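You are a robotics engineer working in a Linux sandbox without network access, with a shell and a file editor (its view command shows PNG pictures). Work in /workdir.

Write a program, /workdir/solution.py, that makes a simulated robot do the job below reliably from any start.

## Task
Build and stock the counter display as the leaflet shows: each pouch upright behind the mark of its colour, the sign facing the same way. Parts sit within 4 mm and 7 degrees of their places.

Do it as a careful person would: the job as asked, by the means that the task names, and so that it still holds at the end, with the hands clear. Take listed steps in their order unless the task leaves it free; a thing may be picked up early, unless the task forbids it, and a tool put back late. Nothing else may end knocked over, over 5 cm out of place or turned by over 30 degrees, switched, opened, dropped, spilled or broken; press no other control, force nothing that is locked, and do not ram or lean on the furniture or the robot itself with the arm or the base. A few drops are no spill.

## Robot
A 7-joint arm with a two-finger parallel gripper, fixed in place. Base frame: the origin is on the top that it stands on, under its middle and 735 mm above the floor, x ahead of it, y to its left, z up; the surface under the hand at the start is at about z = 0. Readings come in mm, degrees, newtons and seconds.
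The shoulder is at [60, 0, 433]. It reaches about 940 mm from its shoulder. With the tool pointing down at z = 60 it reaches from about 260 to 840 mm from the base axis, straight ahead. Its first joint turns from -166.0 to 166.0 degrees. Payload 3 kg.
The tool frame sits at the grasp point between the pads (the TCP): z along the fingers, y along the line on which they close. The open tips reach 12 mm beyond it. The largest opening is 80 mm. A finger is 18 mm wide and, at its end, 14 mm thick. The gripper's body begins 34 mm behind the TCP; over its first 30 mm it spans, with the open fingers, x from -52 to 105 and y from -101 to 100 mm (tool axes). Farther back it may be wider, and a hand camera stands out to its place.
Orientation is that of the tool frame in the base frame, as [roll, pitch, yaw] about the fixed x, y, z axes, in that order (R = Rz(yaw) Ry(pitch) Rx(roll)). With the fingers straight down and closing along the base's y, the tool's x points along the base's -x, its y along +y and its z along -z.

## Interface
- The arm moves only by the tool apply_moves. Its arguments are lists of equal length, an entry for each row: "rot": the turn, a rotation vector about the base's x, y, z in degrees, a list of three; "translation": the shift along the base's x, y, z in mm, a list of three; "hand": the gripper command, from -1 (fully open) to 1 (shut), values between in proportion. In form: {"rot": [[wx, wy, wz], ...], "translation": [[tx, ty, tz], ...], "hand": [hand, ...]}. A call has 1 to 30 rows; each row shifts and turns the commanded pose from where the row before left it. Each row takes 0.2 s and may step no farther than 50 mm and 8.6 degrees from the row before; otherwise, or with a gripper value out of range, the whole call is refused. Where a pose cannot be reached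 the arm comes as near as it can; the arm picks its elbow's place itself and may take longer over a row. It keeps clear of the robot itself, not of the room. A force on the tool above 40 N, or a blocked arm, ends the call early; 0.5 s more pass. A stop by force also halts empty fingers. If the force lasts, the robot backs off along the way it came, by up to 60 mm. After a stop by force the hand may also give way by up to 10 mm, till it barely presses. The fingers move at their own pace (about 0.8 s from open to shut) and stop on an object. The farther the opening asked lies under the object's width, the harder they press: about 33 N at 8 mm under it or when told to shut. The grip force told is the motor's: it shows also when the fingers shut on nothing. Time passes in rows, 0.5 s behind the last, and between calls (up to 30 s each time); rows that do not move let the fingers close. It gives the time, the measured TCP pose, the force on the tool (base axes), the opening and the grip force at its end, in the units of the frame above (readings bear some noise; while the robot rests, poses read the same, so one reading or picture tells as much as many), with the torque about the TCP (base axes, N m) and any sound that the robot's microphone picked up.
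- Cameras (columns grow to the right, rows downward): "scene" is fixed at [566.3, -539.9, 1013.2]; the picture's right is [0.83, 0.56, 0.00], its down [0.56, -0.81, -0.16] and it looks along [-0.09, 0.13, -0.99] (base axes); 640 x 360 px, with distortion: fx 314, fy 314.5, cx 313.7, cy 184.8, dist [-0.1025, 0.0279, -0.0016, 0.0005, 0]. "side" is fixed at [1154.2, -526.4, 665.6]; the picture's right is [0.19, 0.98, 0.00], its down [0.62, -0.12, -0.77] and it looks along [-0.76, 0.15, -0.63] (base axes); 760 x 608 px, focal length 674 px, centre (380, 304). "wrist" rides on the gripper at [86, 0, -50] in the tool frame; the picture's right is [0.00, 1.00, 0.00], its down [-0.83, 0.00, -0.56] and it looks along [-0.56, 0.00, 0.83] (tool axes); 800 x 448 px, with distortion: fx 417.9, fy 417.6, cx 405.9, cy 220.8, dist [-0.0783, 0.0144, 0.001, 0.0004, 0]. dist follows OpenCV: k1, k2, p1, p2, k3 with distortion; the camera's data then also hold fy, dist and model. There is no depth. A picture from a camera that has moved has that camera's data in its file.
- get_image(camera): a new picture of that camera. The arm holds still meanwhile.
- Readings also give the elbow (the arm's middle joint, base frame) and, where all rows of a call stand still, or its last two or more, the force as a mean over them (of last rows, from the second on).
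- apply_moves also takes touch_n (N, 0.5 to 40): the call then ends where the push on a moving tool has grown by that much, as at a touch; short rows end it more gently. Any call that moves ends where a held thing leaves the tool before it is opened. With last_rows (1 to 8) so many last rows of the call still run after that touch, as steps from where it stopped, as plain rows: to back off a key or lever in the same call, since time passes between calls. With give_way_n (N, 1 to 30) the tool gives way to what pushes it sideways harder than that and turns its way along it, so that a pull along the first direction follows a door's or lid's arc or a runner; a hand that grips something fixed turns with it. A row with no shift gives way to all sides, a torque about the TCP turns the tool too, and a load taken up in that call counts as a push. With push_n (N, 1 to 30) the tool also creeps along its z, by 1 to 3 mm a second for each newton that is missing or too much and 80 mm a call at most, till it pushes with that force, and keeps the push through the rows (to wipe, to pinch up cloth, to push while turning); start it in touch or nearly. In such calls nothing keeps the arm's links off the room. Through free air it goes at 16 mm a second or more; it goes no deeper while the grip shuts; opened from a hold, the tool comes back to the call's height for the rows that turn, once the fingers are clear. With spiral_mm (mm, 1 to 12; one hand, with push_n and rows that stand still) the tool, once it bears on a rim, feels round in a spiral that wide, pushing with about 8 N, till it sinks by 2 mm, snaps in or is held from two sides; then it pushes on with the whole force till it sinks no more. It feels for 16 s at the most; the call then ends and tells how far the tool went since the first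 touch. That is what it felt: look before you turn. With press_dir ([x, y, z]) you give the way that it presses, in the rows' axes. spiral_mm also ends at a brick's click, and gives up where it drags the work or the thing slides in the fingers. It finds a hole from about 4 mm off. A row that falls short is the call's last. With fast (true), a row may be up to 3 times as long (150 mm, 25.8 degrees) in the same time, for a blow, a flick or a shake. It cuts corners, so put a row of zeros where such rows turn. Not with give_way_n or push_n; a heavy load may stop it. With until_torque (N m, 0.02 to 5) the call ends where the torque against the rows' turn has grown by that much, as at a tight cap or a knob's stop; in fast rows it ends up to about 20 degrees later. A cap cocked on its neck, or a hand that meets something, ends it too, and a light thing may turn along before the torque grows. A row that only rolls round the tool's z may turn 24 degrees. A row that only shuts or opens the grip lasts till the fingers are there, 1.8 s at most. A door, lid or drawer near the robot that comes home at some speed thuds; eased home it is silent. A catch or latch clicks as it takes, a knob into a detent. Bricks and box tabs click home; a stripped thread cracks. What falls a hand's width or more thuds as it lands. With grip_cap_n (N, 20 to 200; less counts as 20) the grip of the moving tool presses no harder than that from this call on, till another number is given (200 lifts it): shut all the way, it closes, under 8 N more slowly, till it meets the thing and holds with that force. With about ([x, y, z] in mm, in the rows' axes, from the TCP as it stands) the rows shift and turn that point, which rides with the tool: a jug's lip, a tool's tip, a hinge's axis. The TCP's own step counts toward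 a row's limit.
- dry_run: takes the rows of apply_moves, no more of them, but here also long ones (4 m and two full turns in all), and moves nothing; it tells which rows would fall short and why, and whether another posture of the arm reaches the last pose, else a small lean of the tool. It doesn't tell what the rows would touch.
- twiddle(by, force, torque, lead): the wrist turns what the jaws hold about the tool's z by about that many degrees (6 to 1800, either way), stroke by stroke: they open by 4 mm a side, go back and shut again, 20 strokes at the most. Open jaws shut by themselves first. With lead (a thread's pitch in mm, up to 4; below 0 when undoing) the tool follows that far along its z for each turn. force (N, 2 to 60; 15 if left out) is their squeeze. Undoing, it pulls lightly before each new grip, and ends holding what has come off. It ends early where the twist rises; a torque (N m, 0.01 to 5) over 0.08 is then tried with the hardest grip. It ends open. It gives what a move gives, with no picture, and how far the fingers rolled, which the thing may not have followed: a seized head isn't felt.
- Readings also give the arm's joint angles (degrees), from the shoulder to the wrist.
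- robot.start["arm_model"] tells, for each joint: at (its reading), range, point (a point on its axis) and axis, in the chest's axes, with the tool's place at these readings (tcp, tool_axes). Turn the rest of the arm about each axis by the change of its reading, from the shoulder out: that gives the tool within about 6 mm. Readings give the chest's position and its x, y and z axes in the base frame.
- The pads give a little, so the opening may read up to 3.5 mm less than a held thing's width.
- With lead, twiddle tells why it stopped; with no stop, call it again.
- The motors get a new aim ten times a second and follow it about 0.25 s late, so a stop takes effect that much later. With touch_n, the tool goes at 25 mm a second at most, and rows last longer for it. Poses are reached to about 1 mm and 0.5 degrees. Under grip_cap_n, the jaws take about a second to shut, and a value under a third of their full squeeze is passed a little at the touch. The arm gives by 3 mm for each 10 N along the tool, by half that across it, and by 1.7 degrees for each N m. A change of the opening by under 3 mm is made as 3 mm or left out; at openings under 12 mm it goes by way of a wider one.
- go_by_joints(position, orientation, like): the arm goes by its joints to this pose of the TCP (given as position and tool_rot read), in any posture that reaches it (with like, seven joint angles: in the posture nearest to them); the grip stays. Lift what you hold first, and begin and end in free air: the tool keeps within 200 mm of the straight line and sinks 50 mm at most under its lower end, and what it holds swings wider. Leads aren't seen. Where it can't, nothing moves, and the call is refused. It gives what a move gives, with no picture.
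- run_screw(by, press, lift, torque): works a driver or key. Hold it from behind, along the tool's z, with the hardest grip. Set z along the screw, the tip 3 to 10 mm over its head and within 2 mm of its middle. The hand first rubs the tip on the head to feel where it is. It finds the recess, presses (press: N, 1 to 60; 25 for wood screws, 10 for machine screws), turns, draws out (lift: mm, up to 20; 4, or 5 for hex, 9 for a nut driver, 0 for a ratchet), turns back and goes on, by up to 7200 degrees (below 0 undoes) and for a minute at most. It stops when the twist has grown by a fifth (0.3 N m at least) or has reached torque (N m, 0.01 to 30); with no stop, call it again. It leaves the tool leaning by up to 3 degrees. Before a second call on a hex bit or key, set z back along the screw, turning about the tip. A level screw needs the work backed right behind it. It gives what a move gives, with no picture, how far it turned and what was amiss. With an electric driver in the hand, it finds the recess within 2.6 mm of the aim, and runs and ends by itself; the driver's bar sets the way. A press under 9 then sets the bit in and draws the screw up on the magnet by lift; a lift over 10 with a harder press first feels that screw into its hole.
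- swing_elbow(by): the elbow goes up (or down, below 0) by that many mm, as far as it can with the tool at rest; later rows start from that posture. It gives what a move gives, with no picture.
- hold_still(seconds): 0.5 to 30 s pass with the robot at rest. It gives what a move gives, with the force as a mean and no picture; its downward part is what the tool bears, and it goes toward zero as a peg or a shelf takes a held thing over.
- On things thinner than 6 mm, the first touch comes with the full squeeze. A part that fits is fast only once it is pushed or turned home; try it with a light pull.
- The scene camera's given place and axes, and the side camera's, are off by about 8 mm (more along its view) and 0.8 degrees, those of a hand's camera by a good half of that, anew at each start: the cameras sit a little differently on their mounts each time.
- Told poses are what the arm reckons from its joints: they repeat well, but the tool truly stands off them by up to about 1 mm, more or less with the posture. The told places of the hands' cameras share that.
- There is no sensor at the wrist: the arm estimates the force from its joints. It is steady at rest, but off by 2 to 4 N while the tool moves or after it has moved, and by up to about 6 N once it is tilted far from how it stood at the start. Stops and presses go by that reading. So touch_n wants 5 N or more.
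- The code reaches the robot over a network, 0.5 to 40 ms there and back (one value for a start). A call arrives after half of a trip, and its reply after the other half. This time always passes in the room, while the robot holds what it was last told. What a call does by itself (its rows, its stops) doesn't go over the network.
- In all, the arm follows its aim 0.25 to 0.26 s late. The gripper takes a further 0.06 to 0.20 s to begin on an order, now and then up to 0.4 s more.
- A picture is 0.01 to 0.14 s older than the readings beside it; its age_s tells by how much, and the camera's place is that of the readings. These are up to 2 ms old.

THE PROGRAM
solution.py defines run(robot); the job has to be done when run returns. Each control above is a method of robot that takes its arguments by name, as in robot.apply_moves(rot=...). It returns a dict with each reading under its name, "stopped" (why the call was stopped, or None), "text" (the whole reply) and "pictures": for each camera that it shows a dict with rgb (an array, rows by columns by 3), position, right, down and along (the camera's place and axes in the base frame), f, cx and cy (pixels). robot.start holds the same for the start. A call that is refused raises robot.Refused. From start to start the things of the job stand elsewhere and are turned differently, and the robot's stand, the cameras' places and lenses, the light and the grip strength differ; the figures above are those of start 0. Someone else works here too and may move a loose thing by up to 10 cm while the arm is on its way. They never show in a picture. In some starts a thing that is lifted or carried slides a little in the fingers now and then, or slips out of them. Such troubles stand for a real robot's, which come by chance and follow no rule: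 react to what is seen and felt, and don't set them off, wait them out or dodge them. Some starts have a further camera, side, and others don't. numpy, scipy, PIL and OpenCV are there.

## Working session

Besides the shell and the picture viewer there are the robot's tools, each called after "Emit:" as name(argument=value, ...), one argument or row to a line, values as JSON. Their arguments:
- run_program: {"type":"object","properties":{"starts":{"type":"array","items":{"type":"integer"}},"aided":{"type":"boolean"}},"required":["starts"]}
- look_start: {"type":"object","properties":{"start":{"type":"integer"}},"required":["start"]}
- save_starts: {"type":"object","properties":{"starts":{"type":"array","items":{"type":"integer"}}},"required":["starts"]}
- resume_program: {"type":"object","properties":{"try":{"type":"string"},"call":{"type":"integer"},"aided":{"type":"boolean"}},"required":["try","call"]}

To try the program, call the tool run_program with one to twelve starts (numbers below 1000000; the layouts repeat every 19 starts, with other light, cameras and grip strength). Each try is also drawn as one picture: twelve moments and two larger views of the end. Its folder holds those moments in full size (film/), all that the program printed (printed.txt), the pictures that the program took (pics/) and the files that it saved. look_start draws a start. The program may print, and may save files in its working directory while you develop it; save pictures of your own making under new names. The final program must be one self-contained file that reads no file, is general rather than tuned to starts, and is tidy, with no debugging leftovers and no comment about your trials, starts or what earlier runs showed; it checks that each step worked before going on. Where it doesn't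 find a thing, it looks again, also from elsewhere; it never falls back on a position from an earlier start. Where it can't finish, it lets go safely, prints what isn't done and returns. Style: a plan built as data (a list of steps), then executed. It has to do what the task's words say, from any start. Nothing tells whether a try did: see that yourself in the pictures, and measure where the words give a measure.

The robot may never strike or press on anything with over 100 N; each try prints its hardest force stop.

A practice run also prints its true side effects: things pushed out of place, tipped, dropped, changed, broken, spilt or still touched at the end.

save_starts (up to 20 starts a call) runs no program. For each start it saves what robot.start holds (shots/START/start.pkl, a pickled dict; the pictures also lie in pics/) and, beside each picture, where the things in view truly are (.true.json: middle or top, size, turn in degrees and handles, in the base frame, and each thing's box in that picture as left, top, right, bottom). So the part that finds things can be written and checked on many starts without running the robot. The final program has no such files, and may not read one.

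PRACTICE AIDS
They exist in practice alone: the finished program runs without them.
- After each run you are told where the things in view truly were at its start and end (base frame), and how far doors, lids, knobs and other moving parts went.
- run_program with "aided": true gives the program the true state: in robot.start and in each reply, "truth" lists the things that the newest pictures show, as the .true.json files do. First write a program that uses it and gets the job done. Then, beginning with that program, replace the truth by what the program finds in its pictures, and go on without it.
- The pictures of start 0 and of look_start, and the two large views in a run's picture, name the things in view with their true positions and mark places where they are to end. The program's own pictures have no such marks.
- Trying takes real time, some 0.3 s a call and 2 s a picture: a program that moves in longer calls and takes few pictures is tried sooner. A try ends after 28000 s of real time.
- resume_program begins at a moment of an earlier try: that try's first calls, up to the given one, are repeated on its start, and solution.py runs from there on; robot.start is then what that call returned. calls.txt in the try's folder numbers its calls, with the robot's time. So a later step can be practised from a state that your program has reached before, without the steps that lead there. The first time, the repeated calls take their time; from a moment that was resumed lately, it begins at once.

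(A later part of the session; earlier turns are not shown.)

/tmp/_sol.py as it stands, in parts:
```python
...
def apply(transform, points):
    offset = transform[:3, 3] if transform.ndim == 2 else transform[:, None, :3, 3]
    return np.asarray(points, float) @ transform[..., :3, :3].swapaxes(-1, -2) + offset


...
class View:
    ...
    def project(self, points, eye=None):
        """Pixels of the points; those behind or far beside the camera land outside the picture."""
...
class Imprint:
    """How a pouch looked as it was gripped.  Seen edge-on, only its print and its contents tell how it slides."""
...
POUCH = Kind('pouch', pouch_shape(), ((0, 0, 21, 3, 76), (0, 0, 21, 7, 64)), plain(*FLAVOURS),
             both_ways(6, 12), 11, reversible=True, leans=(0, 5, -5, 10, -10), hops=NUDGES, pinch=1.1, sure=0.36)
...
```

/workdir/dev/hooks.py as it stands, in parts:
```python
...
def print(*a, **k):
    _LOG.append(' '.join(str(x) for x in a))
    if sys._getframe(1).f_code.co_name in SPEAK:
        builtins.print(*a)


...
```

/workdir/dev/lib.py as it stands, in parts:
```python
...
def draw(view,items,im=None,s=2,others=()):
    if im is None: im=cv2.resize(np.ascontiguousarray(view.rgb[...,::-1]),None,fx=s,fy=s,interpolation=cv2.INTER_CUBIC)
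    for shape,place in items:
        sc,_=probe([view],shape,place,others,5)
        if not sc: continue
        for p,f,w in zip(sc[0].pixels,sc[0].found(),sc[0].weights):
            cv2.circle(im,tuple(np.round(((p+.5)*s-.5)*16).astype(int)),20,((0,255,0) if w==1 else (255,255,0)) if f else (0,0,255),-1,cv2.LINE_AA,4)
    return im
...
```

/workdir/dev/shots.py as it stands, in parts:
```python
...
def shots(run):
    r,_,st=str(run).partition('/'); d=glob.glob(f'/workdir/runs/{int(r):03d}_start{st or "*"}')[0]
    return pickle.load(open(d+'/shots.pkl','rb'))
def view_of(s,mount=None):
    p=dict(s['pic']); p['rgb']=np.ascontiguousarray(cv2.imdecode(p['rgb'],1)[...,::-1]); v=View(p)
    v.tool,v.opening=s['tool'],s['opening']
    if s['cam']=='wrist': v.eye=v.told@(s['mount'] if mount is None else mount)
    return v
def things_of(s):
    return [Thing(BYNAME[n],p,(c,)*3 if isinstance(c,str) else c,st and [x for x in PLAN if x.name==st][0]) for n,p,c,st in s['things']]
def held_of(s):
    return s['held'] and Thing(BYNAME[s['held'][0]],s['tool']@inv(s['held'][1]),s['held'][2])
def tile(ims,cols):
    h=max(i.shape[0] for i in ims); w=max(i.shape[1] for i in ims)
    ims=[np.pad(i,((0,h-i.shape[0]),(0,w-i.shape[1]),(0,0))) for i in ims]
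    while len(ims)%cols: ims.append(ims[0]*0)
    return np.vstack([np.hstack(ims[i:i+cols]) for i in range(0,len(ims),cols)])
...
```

```bash
cd /workdir; echo ---7; grep -n -B14 -A6 -m1 "Setback" runs/015_start7/log.txt | cut -c1-200; grep -A14 -m2 "Setback" runs/015_start7/log.txt | tail -14 | cut -c1-200; echo ---8; grep -B10 -A3 -m1 "Setback" runs/015_start8/log.txt | cut -c1-220; echo ---13; grep -B8 -A8 "Setback" runs/015_start13/log.txt | cut -c1-200
```

```text
---7
247-    fit fit ['base'] v[70, 71, 72] d=[-0.12 -0.07 -0.39  0.16 -0.14 -0.07] s=0.97 n=358 ends=0.95
248-    fit judge ['pouch'] v[70, 71, 72] d=[-1.06 -0.22  0.01 -1.62 -0.39 -0.37] s=0.60 n=99 ends=0.47
249-[363] t=580.6 select back middle pouch
250-    grasp [-12.    0.   95.5] z [ 0.37  0.   -0.93] x [-0.93  0.   -0.37] lean 5 cost 6.5 at [ 793.52 -430.36    6.56] seat [ 0.  9. 64.] cpu 1.6
251-[363] t=580.6 take
252-    fit fit ['pouch'] v[73] d=[-0.08  2.3   0.03 -0.04 -0.07  0.59] s=0.75 n=36 ends=0.92
253-    fit fit ['pouch'] v[74] d=[-0.17  0.11 -0.63 -0.4  -0.06 -1.35] s=0.74 n=62 ends=0.00
254-    held cheese pouch v76 off [1.99 1.32 0.62] tilt 5 o=1.4
255-EVENT     moved v76 call 381 chilli pouch [634.0, -433.0, 52.0] yaw 0.0 tilt 0 from [635.0, -430.0, 52.0] yaw 1.0
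256-EVENT     moved v76 call 381 lime pouch [714.0, -432.0, 52.0] yaw 0.0 tilt 0 from [715.0, -428.0, 52.0] yaw 1.0
257-EVENT     moved v76 call 381 cheese pouch [634.0, -353.0, 52.0] yaw 0.0 tilt 0 from [633.0, -350.0, 52.0] yaw 1.0
258-EVENT     moved v76 call 381 chilli pouch [714.0, -352.0, 52.0] yaw 0.0 tilt 0 from [713.0, -348.0, 52.0] yaw 1.0
259-EVENT     moved v76 call 381 pouch tray [714.0, -387.0, 13.0] yaw 0.0 tilt 0 from [714.0, -383.0, 13.0] yaw 1.0
260-    follow v76 d=[-1.88  1.06  0.68  0.81 -0.15  0.96] s=0.27 n=302
261:Setback: the pouch is not in the hand as it was
262-[381] t=604.5 survey
263-    held cheese pouch v77 off [2.3  0.66 0.83] tilt 30 o=1.4
264-    follow v77 d=[-0.99 -1.35  2.92 -0.24  0.41 -0.44] s=0.16 n=302
265-Setback: the pouch is not in the hand as it was
266-[385] t=611.8 put_back
267-  [389] apply_moves t=621.2 p=[781.7, -428.1, 121.2] F=[-1.3, 0.0, -0.2] o=1.4 j=[-34, 75, 3, 50, 14, 38, -44] stop=stopped in row 10: the force on the tool changed by as much  []
[385] t=611.8 put_back
  [389] apply_moves t=621.2 p=[781.7, -428.1, 121.2] F=[-1.3, 0.0, -0.2] o=1.4 j=[-34, 75, 3, 50, 14, 38, -44] stop=stopped in row 10: the force on the tool changed by as much  []
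[389] t=621.2 release
[391] t=623.3 survey
EVENT     moved v78 call 395 cheese pouch [795.0, -471.0, 27.0] yaw 0.0 tilt 115 from [795.0, -427.0, 52.0] yaw 1.0
    fit spot_display ['base'] v[78] d=[ 0.88  0.32 -0.96 -0.45 -0.29  1.46] s=0.97 n=158 ends=0.93
    fit spot_display ['base'] v[78] d=[  0.7  -14.76   5.     0.29   0.23   0.37] s=0.35 n=168 ends=0.29
    fit spot_display ['base'] v[78] d=[-9.66 -3.56 -4.74  0.03  0.04  4.02] s=0.36 n=92 ends=0.27
    fit spot_display ['base'] v[78] d=[  4.93  -0.   -12.34   0.32   0.46   1.77] s=0.48 n=141 ends=0.28
    fit fit ['base'] v[79, 80] d=[-1.15  0.59 -0.71  0.08 -0.19  0.  ] s=0.99 n=418 ends=0.93
    lead [ 696.37 -398.42   51.73] of [(1.0, 713, -431), (1.0, 712, -350), (1.0, 632, -432), (1.0, 632, -351), (1.0, 130, -354)]
[414] t=659.5 spot_parts
    fit fit ['pouch'] v[81, 82, 83] d=[-0.02  0.06  0.77 -0.07  0.    0.13] s=0.72 n=113 ends=0.64
    fit fit ['pouch'] v[81, 82, 83] d=[ 0.02 -0.01  0.07 -0.   -0.   -0.09] s=0.73 n=94 ends=0.75
---8
    grasp [ 0.   4.  95.5] z [ 0.    0.37 -0.93] x [0.   0.93 0.37] lean 0 cost 3.1 at [ 201.62 -223.4     6.25] seat [-95.2   0.   10. ] cpu 3.0
[55] t=104.6 take
    fit fit ['side'] v[16] d=[ 0.18 -0.05 -0.08  0.01  0.09 -0.05] s=0.97 n=220 ends=0.94
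    fit fit ['side'] v[17] d=[-0.54 -0.04  0.4   0.03  0.05  0.11] s=0.94 n=150 ends=0.86
    held display side v18 off [ 0.36  1.75 -1.11] tilt 0 o=5.5
    fit measure_grip ['side'] v[18] d=[ 0.15  0.55  0.09 -0.04  0.23  0.11] s=1.00 n=96 ends=0.67
    fit measure_grip ['side'] v[18] d=[-0.54  0.5   1.81 -0.06  0.24  0.16] s=0.99 n=98 ends=0.60
    fit measure_grip ['side'] v[18] d=[-0.29  0.51  1.2  -0.06  0.25  0.16] s=1.00 n=96 ends=0.67
[71] t=143.0 seat left side
  [72] apply_moves t=144.7 p=[260.2, -250.7, 198.5] F=[0.7, -0.5, -1.2] o=0.0 j=[-56, 1, 1, 158, 19, 41, 19] stop=stopped in row 4: the held thing left the tool; the commande []
Setback: a move was stopped: stopped in row 4: the held thing left the tool; the commanded pose is now the measured one
[73] t=145.7 survey
EVENT     moved v19 call 77 display side [307.0, -242.0, 25.0] yaw -2.0 tilt 79 from [201.0, -222.0, 90.0] yaw -1.0
    fit spot_display ['base'] v[19] d=[ 0.06  0.22 -0.36 -0.09  0.05  0.03] s=0.98 n=409 ends=0.98
---13
    held lime pouch v64 off [-1.89  1.98  0.34] tilt 1 o=1.1
    follow v64 d=[ 0.26 -1.74 -0.23 -0.45 -0.1   0.1 ] s=0.93 n=101
    fit fit ['base'] v[64] d=[-0.21 -0.3  -0.52  0.02  0.12  0.05] s=1.00 n=79 ends=0.95
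    held lime pouch v65 off [-1.28  2.11  0.85] tilt 1 o=1.1
    follow v65 d=[-0.36 -1.4  -0.42 -0.31 -0.18 -0.04] s=0.87 n=101
    fit fit ['base'] v[65] d=[ 0.07  0.04 -0.55 -0.02  0.06 -0.04] s=1.00 n=83 ends=0.94
    held lime pouch v66 off [-0.73  1.69  0.72] tilt 0 o=1.1
    follow v66 d=[ 0.  0.  0. -0.  0.  0.] s=0.00 n=0
Setback: the pouch is not in the hand as it was
[342] t=536.5 survey
    held lime pouch v67 off [-0.1   1.56  1.13] tilt 23 o=1.1
    follow v67 d=[-0.86 -0.15  0.67 -0.14  0.15  0.48] s=0.89 n=101
    fit spot_display ['base'] v[67] d=[-0.36 -0.    0.15 -0.28  0.1  -0.44] s=0.97 n=192 ends=0.99
    fit spot_display ['base'] v[67] d=[  2.99 -18.45   8.59   0.11  -0.4    0.46] s=0.32 n=196 ends=0.21
    fit spot_display ['base'] v[67] d=[ 6.63  9.85 16.8  -0.34 -0.3  -4.31] s=0.32 n=155 ends=0.23
    fit spot_display ['base'] v[67] d=[-2.01 -3.23 -4.67 -0.16  0.13  0.38] s=0.30 n=175 ends=0.30
    held lime pouch v68 off [-0.43 -0.26 -0.71] tilt 23 o=1.1
--
    held lime pouch v80 off [-2.36  1.73  0.96] tilt 1 o=1.1
    follow v80 d=[ 0.57 -1.59 -0.08 -0.43 -0.22  0.  ] s=0.92 n=101
    fit fit ['base'] v[80] d=[-0.62 -0.34 -0.59  0.07  0.12  0.  ] s=0.99 n=80 ends=0.95
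    held lime pouch v81 off [-2.32  1.12  0.82] tilt 0 o=1.1
    follow v81 d=[-0.63 -1.64 -0.26 -0.19 -0.16  0.12] s=0.88 n=101
    fit fit ['base'] v[81] d=[ 0.37  0.18 -0.55  0.02  0.06 -0.05] s=1.00 n=81 ends=0.93
    held lime pouch v82 off [-1.28  1.26  0.94] tilt 1 o=1.1
    follow v82 d=[ 0. -0.  0. -0.  0.  0.] s=0.00 n=0
Setback: the pouch is not in the hand as it was
[401] t=645.0 put_back
[406] t=659.4 release
[408] t=661.5 survey
    fit spot_display ['base'] v[83] d=[-0.22  0.69  0.08  0.32 -0.07 -0.47] s=0.99 n=180 ends=0.96
    fit spot_display ['base'] v[83] d=[ 4.05 18.4   3.46 -0.09 -0.18 -0.93] s=0.32 n=95 ends=0.26
    fit spot_display ['base'] v[83] d=[ 4.73  1.83  3.06 -0.05 -0.06 -2.29] s=0.28 n=93 ends=0.20
    fit spot_display ['base'] v[83] d=[ 6.35 16.55  1.26 -0.62  0.16  1.01] s=0.34 n=124 ends=0.21
    fit fit ['base'] v[84, 85] d=[ 0.25 -0.49 -0.4   0.06  0.07 -0.03] s=0.98 n=435 ends=0.97
```

```bash
cd /workdir; for s in 7 8 9 10 11 12 13 14; do echo "== $s"; grep -E "EVENT +held" runs/015_start$s/log.txt | cut -c10-100 | head -12; done
```

```text
== 7
 held pink rail v59 off [ 2.43 -1.4  -3.32] tilt 1 o=5.0
 held chilli pouch v120 off [-3.9   2.05  0.13] tilt 0 o=1.1
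== 8
== 9
== 10
== 11
 held display side v29 off [ 0.3   2.71 -5.28] tilt 0 o=5.9
 held display side v30 off [ 1.13  2.54 -5.  ] tilt 0 o=5.9
 held display side v31 off [ 0.42  3.3  -4.99] tilt 0 o=5.9
 held display side v32 off [ 0.55  2.21 -5.04] tilt 0 o=5.9
 held display side v33 off [ 0.82  2.58 -5.12] tilt 0 o=5.9
 held display side v34 off [ 0.06  1.47 -4.08] tilt 1 o=5.9
 held display side v35 off [ 0.71  1.73 -3.74] tilt 1 o=5.9
 held display side v36 off [ 0.95  2.11 -4.  ] tilt 1 o=5.9
 held display side v39 off [ 0.89  2.46 -3.04] tilt 1 o=5.9
 held display side v40 off [ 0.92  3.18 -3.19] tilt 1 o=5.9
 held display side v41 off [ 0.45  2.67 -3.25] tilt 1 o=5.9
 held display side v45 off [ 1.05  2.71 -3.11] tilt 2 o=5.9
== 12
== 13
== 14
 held display side v28 off [-1.94  1.76  8.67] tilt 0 o=5.6
 held display side v29 off [-0.89  0.94  8.85] tilt 0 o=5.6
 held display side v30 off [-1.78  0.82  8.91] tilt 0 o=5.6
```

```bash
cd /workdir; sed -n '1,/not to be found/p' runs/015_start11/log.txt | cut -c1-165 | grep -v "fit fit \['\(pouch\|rail\|sign\|step\)" | awk '!/measure_grip/ || (++c%3==1) || (c<16)' | head -120
```

```text
[0] t=0.0 survey
    lead [ 301.14 -176.03   11.98] of [(0.77, 310, -228), (0.76, 290, -123), (0.53, 370, -218), (0.53, 235, -133), (0.53, 345, -108)]
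    fit spot_display ['base'] v[1] d=[ 2.86  0.91 -0.68 -0.25 -0.04 -0.49] s=0.95 n=495 ends=0.99
    fit spot_display ['base'] v[1] d=[-0.93  0.72 -0.85 -0.47  0.2  -0.4 ] s=0.38 n=496 ends=0.34
    fit spot_display ['base'] v[1] d=[ 0.62  0.12 -3.03 -1.27 -0.08 -0.46] s=0.53 n=482 ends=0.25
    fit spot_display ['base'] v[1] d=[-6.53  0.35 -3.46 -1.42 -0.12 -0.44] s=0.48 n=434 ends=0.26
    mount [ 1.02  1.04 -0.57  0.21  0.05 -0.16] quality 1.00 views 6 base [ 325.37 -246.24   -0.13   -0.05   -0.02 -168.35]
    lead [365.07 -11.3   41.56] of [(0.56, 325, -58), (0.55, 385, 22), (0.43, 405, 17), (0.39, 45, -343), (0.38, 65, -338)]
[41] t=62.5 spot_parts
    missing {'sign': 1, 'rail': 3, 'side': 2} cpu 18.5
    lead [287.87  89.97  44.45] of [(0.35, 337, 88), (0.35, 258, 7), (0.35, 260, -72), (0.35, 339, -71), (0.35, 257, 87)]
[51] t=96.0 spot_parts
    missing {'sign': 1, 'rail': 3, 'side': 2} cpu 6.8
    lead [ 190.32 -468.09    9.51] of [(0.35, 337, 88), (0.35, 258, 7), (0.35, 260, -72), (0.35, 339, -71), (0.35, 257, 87)]
[61] t=119.6 spot_parts
    fit fit ['side'] v[17, 18, 19] d=[ 0.14 -0.08  0.11  0.05  0.1  -0.  ] s=0.91 n=546 ends=0.92
    fit fit ['side'] v[17, 18, 19] d=[-0.05 -0.22  0.22  0.16 -0.03 -0.01] s=0.82 n=422 ends=0.79
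    missing {'rail': 1} cpu 14.1
    lead [ 325.66 -597.53   40.11] of [(0.35, 337, 88), (0.35, 258, 7), (0.35, 260, -72), (0.35, 339, -71), (0.35, 257, 87)]
[71] t=148.8 spot_parts
    missing {} cpu 4.2
    missing {} cpu 60.6
[71] t=148.8 select left side
    grasp [  0.  42. 146.] z [-0. -0. -1.] x [ 0.  1. -0.] lean 0 cost 0.3 at [ 209.83 -551.91    6.11] seat [-95.2   0.   10. ] cpu 2.7
[71] t=148.8 take
    fit fit ['side'] v[24] d=[-0.   -0.37  0.13  0.01 -0.07 -0.18] s=0.92 n=199 ends=0.95
    fit fit ['side'] v[25] d=[-0.12  0.11  0.32 -0.03 -0.31  0.07] s=0.96 n=103 ends=0.66
    held display side v26 off [-0.35  0.04 -0.33] tilt 0 o=5.9
    fit measure_grip ['side'] v[26] d=[-0.38  0.92 -0.09  0.14 -0.27  0.04] s=0.97 n=74 ends=0.67
    fit measure_grip ['side'] v[26] d=[-2.08  0.85  0.13  0.12  0.36  0.06] s=0.96 n=70 ends=0.67
    fit measure_grip ['side'] v[26] d=[-2.16  0.85  0.07  0.12  0.41  0.06] s=0.95 n=74 ends=0.67
[87] t=177.5 seat left side
    held display side v27 off [-0.9   1.38 -0.77] tilt 0 o=5.9
    fit measure_grip ['side'] v[27] d=[-0.32 -0.48 -0.01 -0.02 -0.14 -0.02] s=0.99 n=74 ends=0.67
    fit measure_grip ['side'] v[27] d=[-0.99 -0.48  0.66 -0.02  0.02 -0.04] s=0.99 n=74 ends=0.67
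    fit measure_grip ['side'] v[27] d=[-0.79 -0.46  1.11 -0.01 -0.13 -0.03] s=0.99 n=84 ends=0.67
    fit fit ['base'] v[27] d=[ 0.14 -0.07 -0.16  0.11 -0.03  0.06] s=0.95 n=379 ends=0.99
    held display side v28 off [ 0.61  0.8  -0.66] tilt 0 o=5.9
    fit measure_grip ['side'] v[28] d=[ 0.19 -0.29  0.13  0.09  0.37 -0.02] s=0.84 n=86 ends=0.67
    fit measure_grip ['side'] v[28] d=[ 2.19 -0.34 -1.91 -0.06 -4.82 -0.03] s=0.96 n=74 ends=0.67
    fit measure_grip ['side'] v[28] d=[ 0.23 -0.35 -0.94 -0.06 -3.62 -0.03] s=0.93 n=96 ends=0.20
    fit fit ['base'] v[28] d=[ 0.06 -0.29 -0.07  0.08 -0.2   0.02] s=0.94 n=441 ends=0.97
  [102] apply_moves t=195.7 p=[428.2, -273.4, 170.5] F=[0.5, -0.2, 1.2] o=5.9 j=[-36, 16, 0, 145, -2, 18, -136] stop=stopped in row 3: the force on the tool changed 
  [108] apply_moves t=200.3 p=[427.9, -271.7, 170.5] F=[0.9, 0.1, 1.9] o=5.9 j=[-36, 16, 0, 145, -2, 18, -137] stop=stopped in row 3: the force on the tool changed b
EVENT     held display side v29 off [ 0.3   2.71 -5.28] tilt 0 o=5.9
    fit measure_grip ['side'] v[29] d=[-0.07 -0.12 -0.01 -0.14  0.04 -0.02] s=0.93 n=89 ends=0.00
    fit measure_grip ['side'] v[29] d=[-0.49 -0.09 -3.57 -0.11  0.12 -0.02] s=0.99 n=83 ends=0.33
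    fit measure_grip ['side'] v[29] d=[ 0.55 -0.11 -0.98 -0.13 -0.4  -0.02] s=0.97 n=71 ends=0.33
    fit fit ['base'] v[29] d=[-0.   -0.08  0.07  0.03 -0.25  0.01] s=0.95 n=437 ends=0.98
  [115] apply_moves t=205.8 p=[428.3, -274.0, 170.4] F=[0.1, 0.3, 1.3] o=5.9 j=[-36, 16, 0, 145, -2, 18, -137] stop=stopped in row 4: the force on the tool changed b
  [118] apply_moves t=208.3 p=[428.6, -272.5, 170.3] F=[1.3, 0.7, 1.0] o=5.9 j=[-36, 16, 0, 145, -2, 18, -136] stop=stopped in row 3: the force on the tool changed b
EVENT     held display side v30 off [ 1.13  2.54 -5.  ] tilt 0 o=5.9
    fit measure_grip ['side'] v[30] d=[-0.27  0.07 -0.08 -0.11 -0.16 -0.  ] s=0.98 n=89 ends=0.67
    fit measure_grip ['side'] v[30] d=[-1.1   0.07 -1.12 -0.11  0.32 -0.  ] s=0.97 n=78 ends=0.67
    fit measure_grip ['side'] v[30] d=[-1.37  0.06 -1.78 -0.12  0.55 -0.01] s=0.98 n=88 ends=0.67
    fit fit ['base'] v[30] d=[-0.07  0.03 -0.08  0.05 -0.12 -0.05] s=0.93 n=436 ends=0.99
  [124] apply_moves t=212.9 p=[428.9, -273.7, 170.1] F=[0.3, 0.6, 0.3] o=5.9 j=[-37, 16, 0, 145, -2, 18, -137] stop=stopped in row 3: the force on the tool changed b
  [128] apply_moves t=216.3 p=[428.4, -273.4, 170.2] F=[0.5, 0.4, 0.4] o=5.9 j=[-36, 16, 0, 145, -2, 18, -136] stop=stopped in row 3: the force on the tool changed b
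EVENT     held display side v31 off [ 0.42  3.3  -4.99] tilt 0 o=5.9
    fit measure_grip ['side'] v[31] d=[-0.22  0.21 -0.04 -0.11 -0.11  0.  ] s=0.95 n=94 ends=0.33
    fit fit ['base'] v[31] d=[ 0.11 -0.4   0.03 -0.   -0.16 -0.  ] s=0.99 n=433 ends=0.99
  [137] apply_moves t=223.2 p=[428.6, -273.9, 170.4] F=[1.1, 1.6, 0.2] o=5.9 j=[-36, 16, 0, 145, -2, 18, -136] stop=stopped in row 4: the force on the tool changed b
  [143] apply_moves t=228.0 p=[428.2, -272.9, 170.4] F=[-0.4, 1.3, 0.1] o=5.9 j=[-36, 16, 0, 145, -3, 18, -136] stop=stopped in row 4: the force on the tool changed 
EVENT     held display side v32 off [ 0.55  2.21 -5.04] tilt 0 o=5.9
    fit measure_grip ['side'] v[32] d=[-0.29 -0.11 -0.03 -0.03 -0.11 -0.01] s=0.93 n=89 ends=0.00
    fit fit ['base'] v[32] d=[-0.43  0.23  0.04  0.02 -0.2   0.06] s=0.92 n=436 ends=0.99
  [148] apply_moves t=231.8 p=[428.6, -273.5, 170.4] F=[-0.9, 2.3, 0.3] o=5.9 j=[-37, 16, 0, 145, -2, 18, -137] stop=stopped in row 3: the force on the tool changed 
  [154] apply_moves t=236.6 p=[427.8, -272.2, 170.3] F=[-0.1, 2.2, -0.1] o=5.9 j=[-37, 16, 0, 146, -2, 18, -136] stop=stopped in row 4: the force on the tool changed
EVENT     held display side v33 off [ 0.82  2.58 -5.12] tilt 0 o=5.9
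    fit measure_grip ['side'] v[33] d=[-0.19 -0.23 -0.02 -0.05 -0.08 -0.02] s=0.96 n=93 ends=0.00
    fit fit ['base'] v[33] d=[-0.03  0.07 -0.16 -0.   -0.14 -0.04] s=0.93 n=435 ends=0.99
  [163] apply_moves t=243.5 p=[427.7, -273.8, 170.3] F=[0.5, 1.3, 0.5] o=5.9 j=[-37, 16, 0, 145, -2, 18, -137] stop=stopped in row 4: the force on the tool changed b
  [168] apply_moves t=247.6 p=[428.3, -274.0, 170.2] F=[0.2, 0.8, 1.0] o=5.9 j=[-37, 16, 0, 145, -2, 18, -136] stop=stopped in row 4: the force on the tool changed b
EVENT     held display side v34 off [ 0.06  1.47 -4.08] tilt 1 o=5.9
    fit measure_grip ['side'] v[34] d=[-0.3  -0.08 -0.05 -0.04 -0.07 -0.01] s=0.93 n=89 ends=0.33
    fit fit ['base'] v[34] d=[ 0.21  0.09 -0.01 -0.   -0.21  0.02] s=0.94 n=435 ends=0.99
  [177] apply_moves t=254.3 p=[428.1, -273.1, 170.3] F=[0.3, 0.4, 0.6] o=5.9 j=[-37, 16, 0, 145, -2, 18, -136] stop=stopped in row 3: the force on the tool changed b
  [183] apply_moves t=259.1 p=[429.0, -273.7, 170.2] F=[0.3, 1.1, 1.4] o=5.9 j=[-37, 16, 0, 145, -2, 18, -136] stop=stopped in row 3: the force on the tool changed b
EVENT     held display side v35 off [ 0.71  1.73 -3.74] tilt 1 o=5.9
    fit measure_grip ['side'] v[35] d=[-0.57 -0.13 -0.06 -0.12 -0.22 -0.02] s=0.95 n=94 ends=0.33
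    fit fit ['base'] v[35] d=[-0.23 -0.22  0.21  0.01 -0.16 -0.04] s=0.93 n=435 ends=0.99
  [192] apply_moves t=265.9 p=[428.4, -272.6, 170.3] F=[-0.6, 0.7, 0.1] o=5.9 j=[-36, 16, 0, 145, -3, 18, -136] stop=stopped in row 3: the force on the tool changed 
  [198] apply_moves t=270.6 p=[426.9, -273.8, 170.2] F=[0.2, 0.1, 0.7] o=5.9 j=[-37, 16, 0, 146, -2, 18, -136] stop=stopped in row 4: the force on the tool changed b
EVENT     held display side v36 off [ 0.95  2.11 -4.  ] tilt 1 o=5.9
    fit measure_grip ['side'] v[36] d=[-0.45  0.04 -0.03 -0.12 -0.12 -0.01] s=0.94 n=85 ends=0.33
    fit fit ['base'] v[36] d=[ 0.22 -0.06 -0.01  0.01 -0.22  0.08] s=0.92 n=434 ends=0.99
  [205] apply_moves t=279.1 p=[427.1, -267.3, 156.4] F=[-1.0, -0.9, 1.5] o=5.9 j=[-31, 18, -5, 147, -9, 12, -129] stop=stopped in row 15: the force on the tool chang
    held display side v37 off [ 0.44 -1.55 -2.55] tilt 0 o=5.9
    fit measure_grip ['side'] v[37] d=[ 0.09 -0.01  0.01  0.18  0.14  0.01] s=0.77 n=86 ends=0.00
    fit fit ['base'] v[37] d=[-0.32  0.56 -0.09  0.02 -0.26 -0.11] s=0.95 n=422 ends=0.99
  [214] apply_moves t=286.5 p=[428.5, -274.4, 170.3] F=[0.1, 1.5, 0.5] o=5.9 j=[-34, 16, -3, 146, -7, 15, -132] stop=stopped in row 3: the force on the tool changed 
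  [220] apply_moves t=291.0 p=[428.9, -275.6, 170.2] F=[-0.6, 0.9, 0.8] o=5.9 j=[-35, 16, -2, 146, -5, 16, -134] stop=stopped in row 2: the force on the tool changed
    held display side v38 off [ 0.35  2.76 -2.54] tilt 2 o=5.9
    fit measure_grip ['side'] v[38] d=[ 0.01 -0.16 -0.01 -0.05 -0.04 -0.01] s=0.95 n=79 ends=0.67
    fit fit ['base'] v[38] d=[-0.19 -0.31 -0.02  0.05 -0.21 -0.01] s=0.95 n=440 ends=0.99
  [229] apply_moves t=297.7 p=[428.1, -274.9, 170.2] F=[0.2, 1.2, 0.8] o=5.9 j=[-34, 16, -2, 146, -6, 15, -132] stop=stopped in row 3: the force on the tool changed 
  [235] apply_moves t=302.5 p=[429.0, -274.2, 170.1] F=[-0.3, 0.9, -0.1] o=5.9 j=[-34, 16, -2, 146, -6, 15, -132] stop=stopped in row 4: the force on the tool change
EVENT     held display side v39 off [ 0.89  2.46 -3.04] tilt 1 o=5.9
    fit measure_grip ['side'] v[39] d=[-0.01 -0.05 -0.   -0.04 -0.04 -0.01] s=0.94 n=81 ends=0.00
    fit fit ['base'] v[39] d=[ 0.04  0.1   0.1   0.02 -0.17 -0.02] s=0.94 n=438 ends=0.99
  [244] apply_moves t=309.2 p=[428.4, -275.7, 170.4] F=[0.6, 1.0, 0.0] o=5.9 j=[-35, 16, -2, 146, -6, 16, -133] stop=stopped in row 2: the force on the tool changed 
  [247] apply_moves t=311.7 p=[429.0, -274.6, 170.3] F=[0.3, 0.6, 0.6] o=5.9 j=[-34, 16, -2, 146, -7, 15, -132] stop=stopped in row 3: the force on the tool changed 
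EVENT     held display side v40 off [ 0.92  3.18 -3.19] tilt 1 o=5.9
    fit measure_grip ['side'] v[40] d=[-0.11  0.1  -0.05 -0.05 -0.15  0.  ] s=0.95 n=79 ends=0.33
    fit fit ['base'] v[40] d=[-0.05 -0.09  0.03  0.07 -0.23  0.06] s=0.94 n=438 ends=0.99
  [256] apply_moves t=318.4 p=[428.0, -274.5, 170.2] F=[0.6, 1.2, 0.4] o=5.9 j=[-35, 16, -2, 146, -7, 15, -132] stop=stopped in row 2: the force on the tool changed 
  [259] apply_moves t=320.8 p=[429.2, -274.3, 170.2] F=[0.2, 0.6, 1.1] o=5.9 j=[-34, 16, -3, 146, -7, 16, -131] stop=stopped in row 2: the force on the tool changed 
EVENT     held display side v41 off [ 0.45  2.67 -3.25] tilt 1 o=5.9
    fit measure_grip ['side'] v[41] d=[-0.1   0.16 -0.01 -0.   -0.06  0.01] s=0.98 n=85 ends=0.00
    fit fit ['base'] v[41] d=[ 0.18  0.08  0.19  0.02 -0.18 -0.08] s=0.94 n=438 ends=0.99
  [268] apply_moves t=327.7 p=[428.8, -275.3, 170.5] F=[-1.9, 1.6, 1.1] o=5.9 j=[-35, 16, -2, 146, -6, 16, -132] stop=stopped in row 4: the force on the tool changed
  [274] apply_moves t=332.3 p=[428.3, -275.8, 170.3] F=[-0.9, 0.9, 0.4] o=5.9 j=[-35, 16, -2, 146, -6, 15, -133] stop=stopped in row 2: the force on the tool changed
    held display side v42 off [ 0.07  2.41 -2.41] tilt 2 o=5.9
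    fit measure_grip ['side'] v[42] d=[-0.11 -0.06 -0.01  0.01 -0.03 -0.  ] s=0.93 n=83 ends=0.00
    fit fit ['base'] v[42] d=[-0.1   0.07  0.23  0.02 -0.2   0.05] s=0.96 n=440 ends=0.99
  [283] apply_moves t=339.0 p=[428.9, -274.6, 170.3] F=[0.3, 0.9, 0.9] o=5.9 j=[-35, 16, -2, 146, -6, 16, -132] stop=stopped in row 3: the force on the tool changed 
  [289] apply_moves t=343.8 p=[429.4, -275.6, 170.1] F=[0.5, 1.0, 0.6] o=5.9 j=[-35, 16, -2, 146, -6, 16, -132] stop=stopped in row 3: the force on the tool changed 
    held display side v43 off [ 0.91  2.46 -2.26] tilt 2 o=5.9
    fit measure_grip ['side'] v[43] d=[-0.21  0.17 -0.02  0.03 -0.13  0.01] s=0.92 n=77 ends=0.00
    fit fit ['base'] v[43] d=[-0.07 -0.34 -0.03  0.04 -0.22 -0.01] s=0.93 n=439 ends=0.99
```

```bash
cd /workdir; cat > /tmp/tx.py <<'E'
import sys; sys.path.insert(0,'/workdir/dev')
from shots import *
ims=[]
for run,n in (('15/11',26),('15/11',28),('15/11',29),('15/14',27),('15/14',28),('15/8',18)):
    s=shots(run)[n]; v=view_of(s); h=held_of(s)
    im=cv2.resize(np.ascontiguousarray(v.rgb[...,::-1]),None,fx=2,fy=2,interpolation=cv2.INTER_CUBIC)
    im=(255*(im/255)**.7).astype(np.uint8)
    raw=im[:,700:900].copy()
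    im=draw(v,[(h.shape,h.pose)],im,2)
    ims.append(np.hstack([raw[:,30:170],im[:,730:870]]))
cv2.imwrite('/tmp/v.png',tile(ims,6))
E
python3 /tmp/tx.py
```

```text
(no output)
```

View /tmp/v.png

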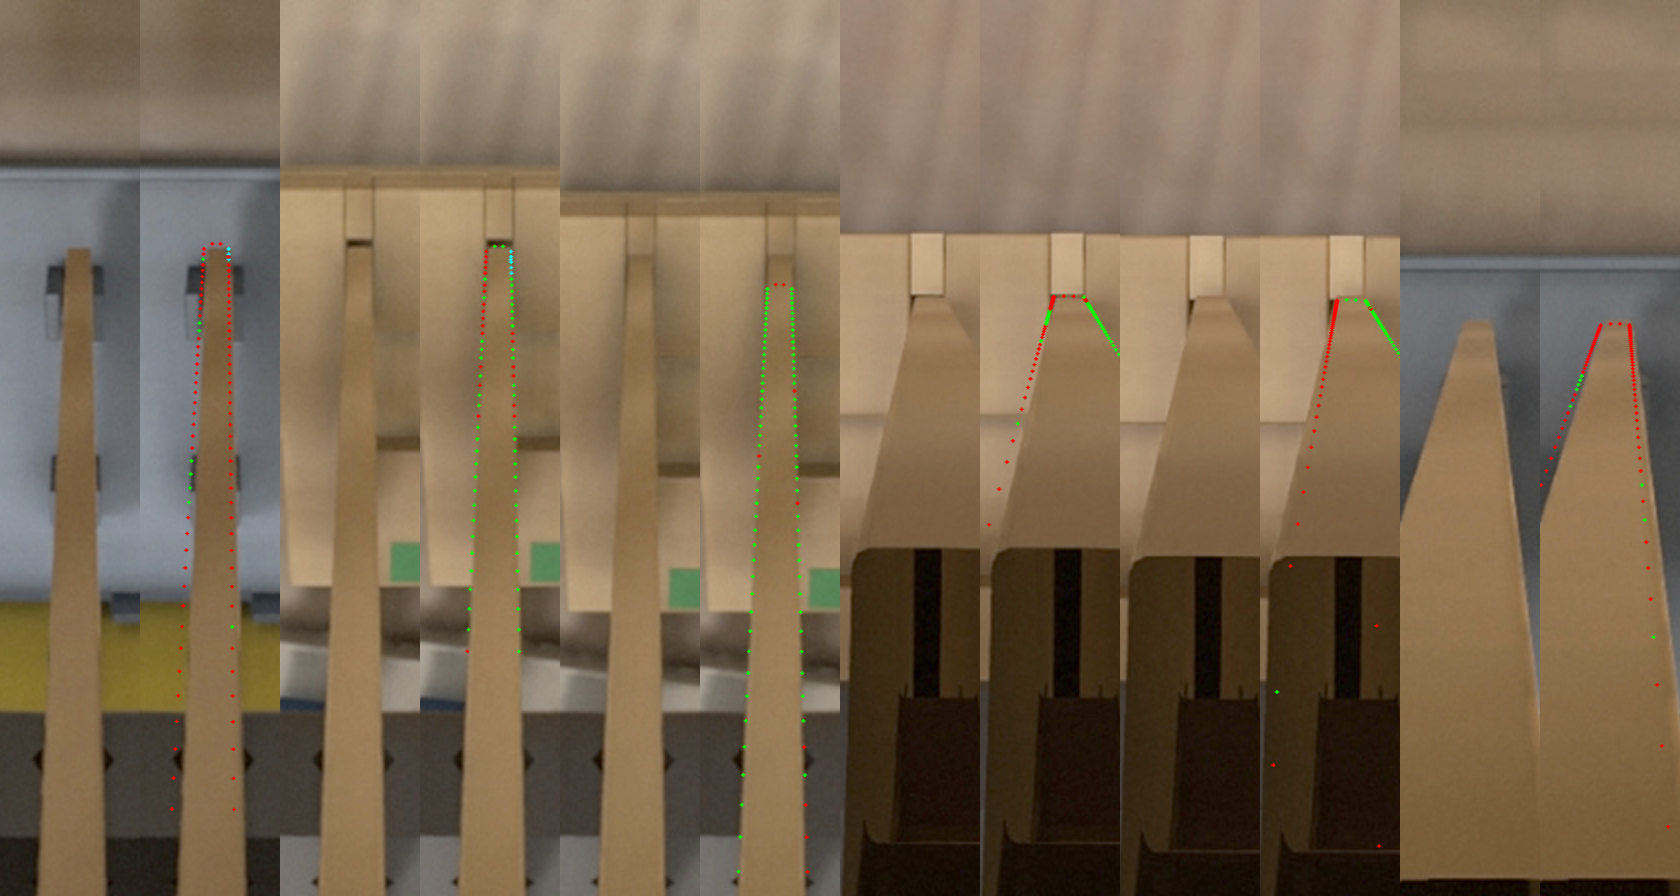

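```bash
cd /workdir; cat > /tmp/tx.py <<'E'
import sys; sys.path.insert(0,'/workdir/dev')
from shots import *
ims=[]
for run,r,ns in (('15/7',75,(76,77)),('15/13',62,(63,66))):
    S=shots(run); T=things_of(S[r]); part=min([t for t in T if t.kind is POUCH],key=lambda t:np.linalg.norm(t.middle-S[r]['tool'][:3,3]))
    ref=view_of(S[r]); imp=Imprint(ref,POUCH.shape,part.pose,[t for t in T if t is not part]); print(len(imp.points))
    for n in (r,)+ns:
        v=view_of(S[n]); pl=part.pose if n==r else held_of(S[n]).pose
        im=np.ascontiguousarray(v.rgb[...,::-1]); im=(255*(im/255)**.7).astype(np.uint8)
        im=cv2.resize(im,None,fx=1.2,fy=1.2); raw=im[:,340:620].copy()
        for p in v.project(apply(pl,imp.points)): cv2.circle(im,tuple((p*1.2).astype(int).tolist()),1,(255,0,255),-1)
        ims.append(np.hstack([raw,im[:,340:620]]))
cv2.imwrite('/tmp/v.png',tile(ims,3))
E
python3 /tmp/tx.py
```

```text
322
120
```

View /tmp/v.png

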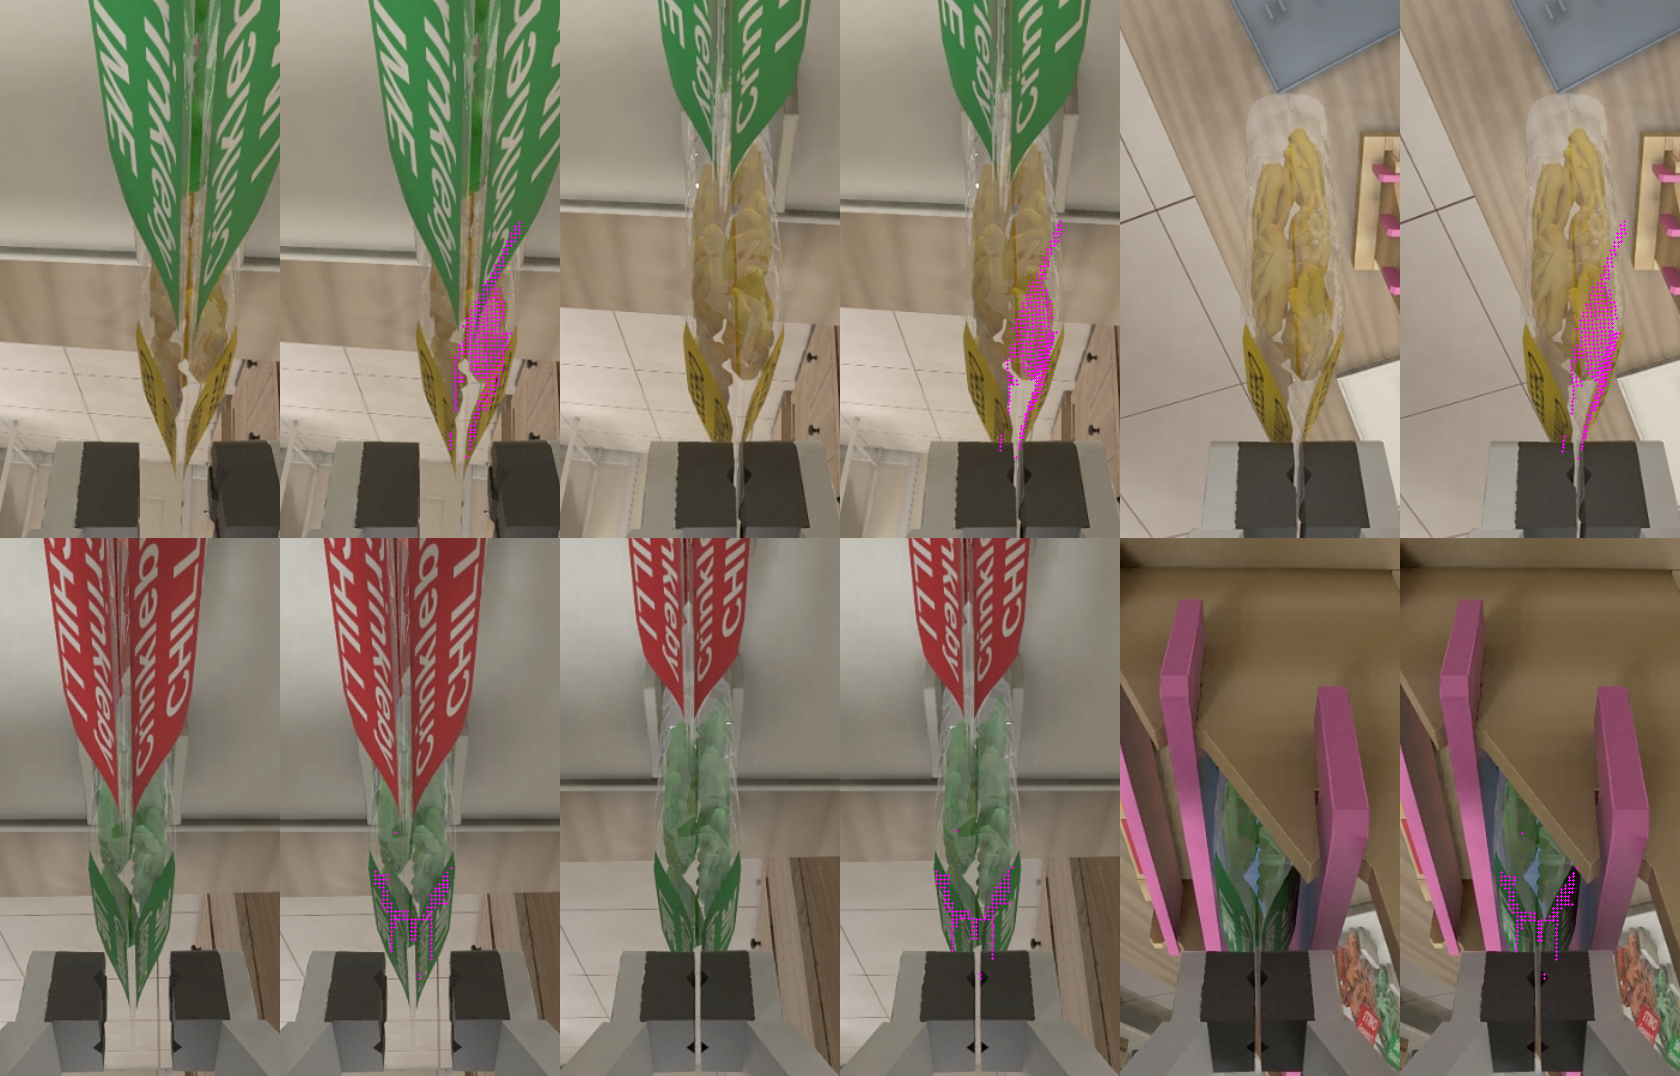

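```bash
cd /workdir; sed -n '/will not go in/,/no side is/p' runs/015_start11/log.txt | cut -c1-165 | grep -v "measure_grip\|held display\|fit fit \['\(pouch\|rail\|sign\|step\)" | head -48; echo; sed -n '/review/,/Setback/p' runs/015_start12/log.txt | cut -c1-140
```

```text
Setback: the left side will not go in
[341] t=384.0 survey
EVENT     moved v48 call 343 display side [420.0, -232.0, 388.0] yaw -168.0 tilt 2 from [209.0, -552.0, 90.0] yaw 87.0
    lead [ 216.   -137.28   11.84] of [(0.3, 175, -143), (0.3, 175, -143), (0.29, 290, -123), (0.29, 290, -123), (0.29, 235, -133)]
    lead [ 507.97 -387.99    0.  ] of [(0.3, 175, -143), (0.3, 175, -143), (0.3, 235, -133), (0.3, 235, -133), (0.29, 290, -123)]
    lead [ 235.25 -428.48    0.  ] of [(0.29, 175, -143), (0.29, 175, -143), (0.29, 235, -133), (0.29, 235, -133), (0.29, 290, -123)]
    lead [ 377.19 -140.07    6.5 ] of [(0.3, 175, -143), (0.3, 175, -143), (0.29, 235, -133), (0.29, 235, -133), (0.29, 290, -123)]
Setback: the base is not to be found
[346] t=387.5 put_back
  [349] apply_moves t=406.9 p=[168.8, -549.3, 172.6] F=[0.4, 0.5, 1.3] o=5.9 j=[-62, 28, -15, 123, -1, 31, -72] stop=stopped in row 7: the force on the tool changed 
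[349] t=406.9 release
[351] t=409.4 survey
EVENT     moved v52 call 355 display side [202.0, -557.0, 90.0] yaw 87.0 tilt 4 from [209.0, -552.0, 90.0] yaw 87.0
    fit spot_display ['base'] v[52] d=[ 0.12  0.02 -0.48 -0.13 -0.33 -0.43] s=0.99 n=407 ends=0.99
    fit spot_display ['base'] v[52] d=[ 1.74  1.75 -0.56 -0.09  0.08 -0.5 ] s=0.43 n=323 ends=0.41
    fit spot_display ['base'] v[52] d=[ 0.14  2.51 -3.86 -0.03 -0.76 -0.6 ] s=0.40 n=323 ends=0.40
    fit spot_display ['base'] v[52] d=[-7.69  2.11 -1.03 -0.03  0.48 -0.44] s=0.40 n=323 ends=0.34
    fit fit ['base'] v[53, 54] d=[-0.32  0.16 -0.56 -0.07  0.02 -0.02] s=0.97 n=904 ends=1.00
    lead [312.84   8.19  49.67] of [(1.0, 337, 88), (1.0, 258, 7), (1.0, 260, -72), (1.0, 339, -71), (1.0, 257, 87)]
[374] t=446.6 spot_parts
    missing {'sign': 1, 'rail': 3, 'side': 2} cpu 15.1
    lead [ 287.59 -597.93   53.73] of [(1.0, 301, -597), (1.0, 381, -601), (1.0, 341, -599), (1.0, 205, -642), (1.0, 421, -602)]
[383] t=477.1 spot_parts
    missing {'side': 2} cpu 12.8
    lead [ 211.87 -597.14   87.22] of [(1.0, 205, -642), (1.0, 210, -552), (0.35, 258, 88), (0.35, 337, 88), (0.35, 258, 8)]
[393] t=504.4 spot_parts
    fit fit ['side'] v[62, 63, 64] d=[-0.08 -0.08 -0.37  0.06 -0.06 -0.  ] s=0.84 n=537 ends=0.86
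    missing {'side': 1} cpu 4.7
    lead [ 591.08 -243.55    9.5 ] of [(1.0, 205, -642), (1.0, 210, -552), (0.35, 258, 88), (0.35, 337, 88), (0.35, 258, 8)]
[403] t=527.1 spot_parts
    missing {'side': 1} cpu 2.5
    lead [  57.44 -251.67   10.24] of [(1.0, 205, -642), (1.0, 210, -552), (0.35, 258, 88), (0.35, 337, 88), (0.35, 258, 8)]
[413] t=545.9 spot_parts
    missing {'side': 1} cpu 2.4
    lead [ 429.63 -561.57   19.15] of [(1.0, 205, -642), (1.0, 210, -552), (0.35, 258, 88), (0.35, 337, 88), (0.35, 258, 8)]
[423] t=562.8 spot_parts
    missing {'side': 1} cpu 3.4
    lead [299.69  10.39  46.48] of [(1.0, 205, -642), (1.0, 210, -552), (0.35, 258, 88), (0.35, 337, 88), (0.35, 258, 8)]
[433] t=582.4 spot_parts
    missing {'side': 1} cpu 3.2
    missing {'side': 1} cpu 51.3
[433] t=582.4 select left side
    grasp [  0.    42.   147.14] z [-0.   -0.14 -0.99] x [-0.   -0.99  0.14] lean 0 cost 0.6 at [ 205.12 -642.11    5.63] seat [-95.2   0.   10. ] cpu 0.9
[433] t=582.4 take
    fit fit ['side'] v[81] d=[-0.49 -0.37  0.35  0.07  0.1  -0.07] s=0.89 n=224 ends=0.91
    fit fit ['side'] v[82] d=[-0.07  0.14  0.34 -0.01  0.09 -0.23] s=0.86 n=118 ends=0.53
[448] t=605.2 seat left side
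    fit fit ['base'] v[84] d=[ 0.29 -0.17 -0.15  0.01 -0.09  0.07] s=0.99 n=282 ends=0.99

[591] t=892.2 review
    fit fit ['base'] v[117, 118, 119] d=[ 0.51 -0.18 -0.14  0.09  0.07  0.04] s=0.91 n=346 ends=0.94
    fit judge ['side'] v[117, 118, 119] d=[ 0.34  0.85  0.48  0.1  -0.04 -0.01] s=0.91 n=270 ends=0.95
    fit judge ['side'] v[117, 118, 119] d=[0.1  0.45 0.26 0.11 0.04 0.07] s=0.79 n=256 ends=0.85
    fit judge ['step block'] v[117, 118, 119] d=[-0.  0.  0.  0.  0. -0.] s=0.15 n=13 ends=0.14
    fit judge ['rail'] v[117, 118, 119] d=[-0.98 -0.75 -0.29  0.32 -0.09  0.11] s=0.82 n=220 ends=0.76
    fit judge ['rail'] v[117, 118, 119] d=[-0.5   1.23 -1.27  0.5   0.65  0.36] s=0.92 n=346 ends=0.60
    fit judge ['rail'] v[117, 118, 119] d=[-0.95  1.36 -1.5   0.51  0.28 -0.  ] s=0.96 n=278 ends=0.76
    fit judge ['pouch'] v[117, 118, 119] d=[ 2.81 -0.77 -1.31  0.65  0.51  0.34] s=0.64 n=72 ends=0.85
    fit judge ['pouch'] v[117, 118, 119] d=[ 0.15 -0.65  0.28 -0.47  0.13 -0.76] s=0.67 n=92 ends=0.65
    fit judge ['pouch'] v[117, 118, 119] d=[ 0.63 -0.5  -1.31  0.49 -0.04 -0.04] s=0.75 n=81 ends=0.86
    fit judge ['pouch'] v[117, 118, 119] d=[ 0.79  0.11 -1.45 -0.31  0.43 -0.35] s=0.41 n=89 ends=0.67
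    fit judge ['pouch'] v[117, 118, 119] d=[-0.26 -0.09 -2.06 -2.16  0.4  -0.82] s=0.65 n=90 ends=0.73
    fit judge ['pouch'] v[117, 118, 119] d=[ 0.29  0.03 -1.54 -1.24  0.06 -0.51] s=0.71 n=89 ends=0.69
    fit judge ['sign'] v[117, 118, 119] d=[-0.8   0.69  0.96  0.11 -0.13 -0.12] s=0.92 n=578 ends=0.86
[600] t=905.3 inspect
    fit fit ['base'] v[120] d=[ 0.03 -0.55 -0.29  0.05 -0.01  0.05] s=0.98 n=107 ends=0.94
    fit judge ['step block'] v[120] d=[ 0. -0.  0. -0. -0. -0.] s=0.00 n=0 ends=0.00
    fit fit ['base'] v[121, 122, 123] d=[-0.11  0.49 -0.29 -0.12  0.06 -0.1 ] s=0.84 n=469 ends=0.96
    fit judge ['step block'] v[121, 122, 123] d=[ 0.4   6.5   0.21 -1.6   0.29 -0.04] s=0.88 n=102 ends=0.00
Setback: the step block does not sit as it should
```

```bash
cd /workdir; python3 - <<'E'
import re,glob,collections,numpy as np
np.set_printoptions(precision=2,suppress=True,linewidth=150)
for f in sorted(glob.glob('/workdir/runs/015_start*/log.txt')):
    seen=set(); Y=collections.defaultdict(list); J=[]
    for l in open(f):
        m=re.search(r"fit measure_grip \['(.*)'\] v\[(\d+)\] d=\[(.*)\]",l)
        if m and m[2] not in seen: seen.add(m[2]); Y[m[1][:4]].append([float(x) for x in m[3].split()])
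        m=re.search(r"fit judge \['pouch'\] v\[(\d+)\] d=\[(.*)\] s=([\d.]+)",l)
        if m: J.append([float(x) for x in m[2].split()]+[float(m[3])])
    print(f[-15:-8],{k:np.median(v,0)[[1,3,5]].round(1).tolist() for k,v in Y.items()})
    if J: print('     pouch judge max',np.abs(J).max(0)[:6],'min support',min(j[6] for j in J))
E
```

```text
start10 {'side': [1.3, 0.2, 0.3], 'step': [1.0, 0.4, 0.6], 'rail': [0.8, -0.0, 0.6], 'sign': [0.4, 0.1, 0.6]}
     pouch judge max [2.74 3.56 1.08 2.13 0.8  1.08] min support 0.48
start11 {'side': [0.0, -0.0, 0.0]}
start12 {'side': [1.1, 0.1, 0.3], 'step': [0.0, 0.1, 0.2], 'rail': [0.3, 0.0, 0.4], 'sign': [-0.2, -0.0, 0.3]}
     pouch judge max [0.77 4.7  1.46 0.73 0.46 0.76] min support 0.55
start13 {'side': [0.0, 0.0, 0.0], 'step': [-1.6, -0.3, -0.2], 'rail': [1.2, 0.0, -0.2], 'sign': [1.3, 0.2, -0.1]}
     pouch judge max [1.87 1.64 0.47 1.31 0.32 0.76] min support 0.5
start14 {'side': [0.7, 0.0, 0.2], 'step': [0.2, -0.3, 0.1], 'rail': [0.0, -0.0, 0.1], 'sign': [-0.2, -0.0, 0.1]}
     pouch judge max [0.95 3.58 0.88 1.74 0.21 0.47] min support 0.57
_start7 {'side': [0.8, -0.0, 0.1], 'step': [1.4, 0.5, 0.4], 'rail': [0.0, 0.1, 0.4]}
     pouch judge max [2.76 4.22 1.11 1.53 0.62 0.67] min support 0.71
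_start8 {'side': [-0.6, -0.0, -0.0]}
_start9 {'side': [1.0, 0.1, 0.2], 'step': [0.8, 0.0, 0.2], 'rail': [-0.1, 0.0, 0.2], 'sign': [-0.3, -0.0, 0.3]}
     pouch judge max [1.78 0.94 0.59 0.68 0.35 0.84] min support 0.53
```

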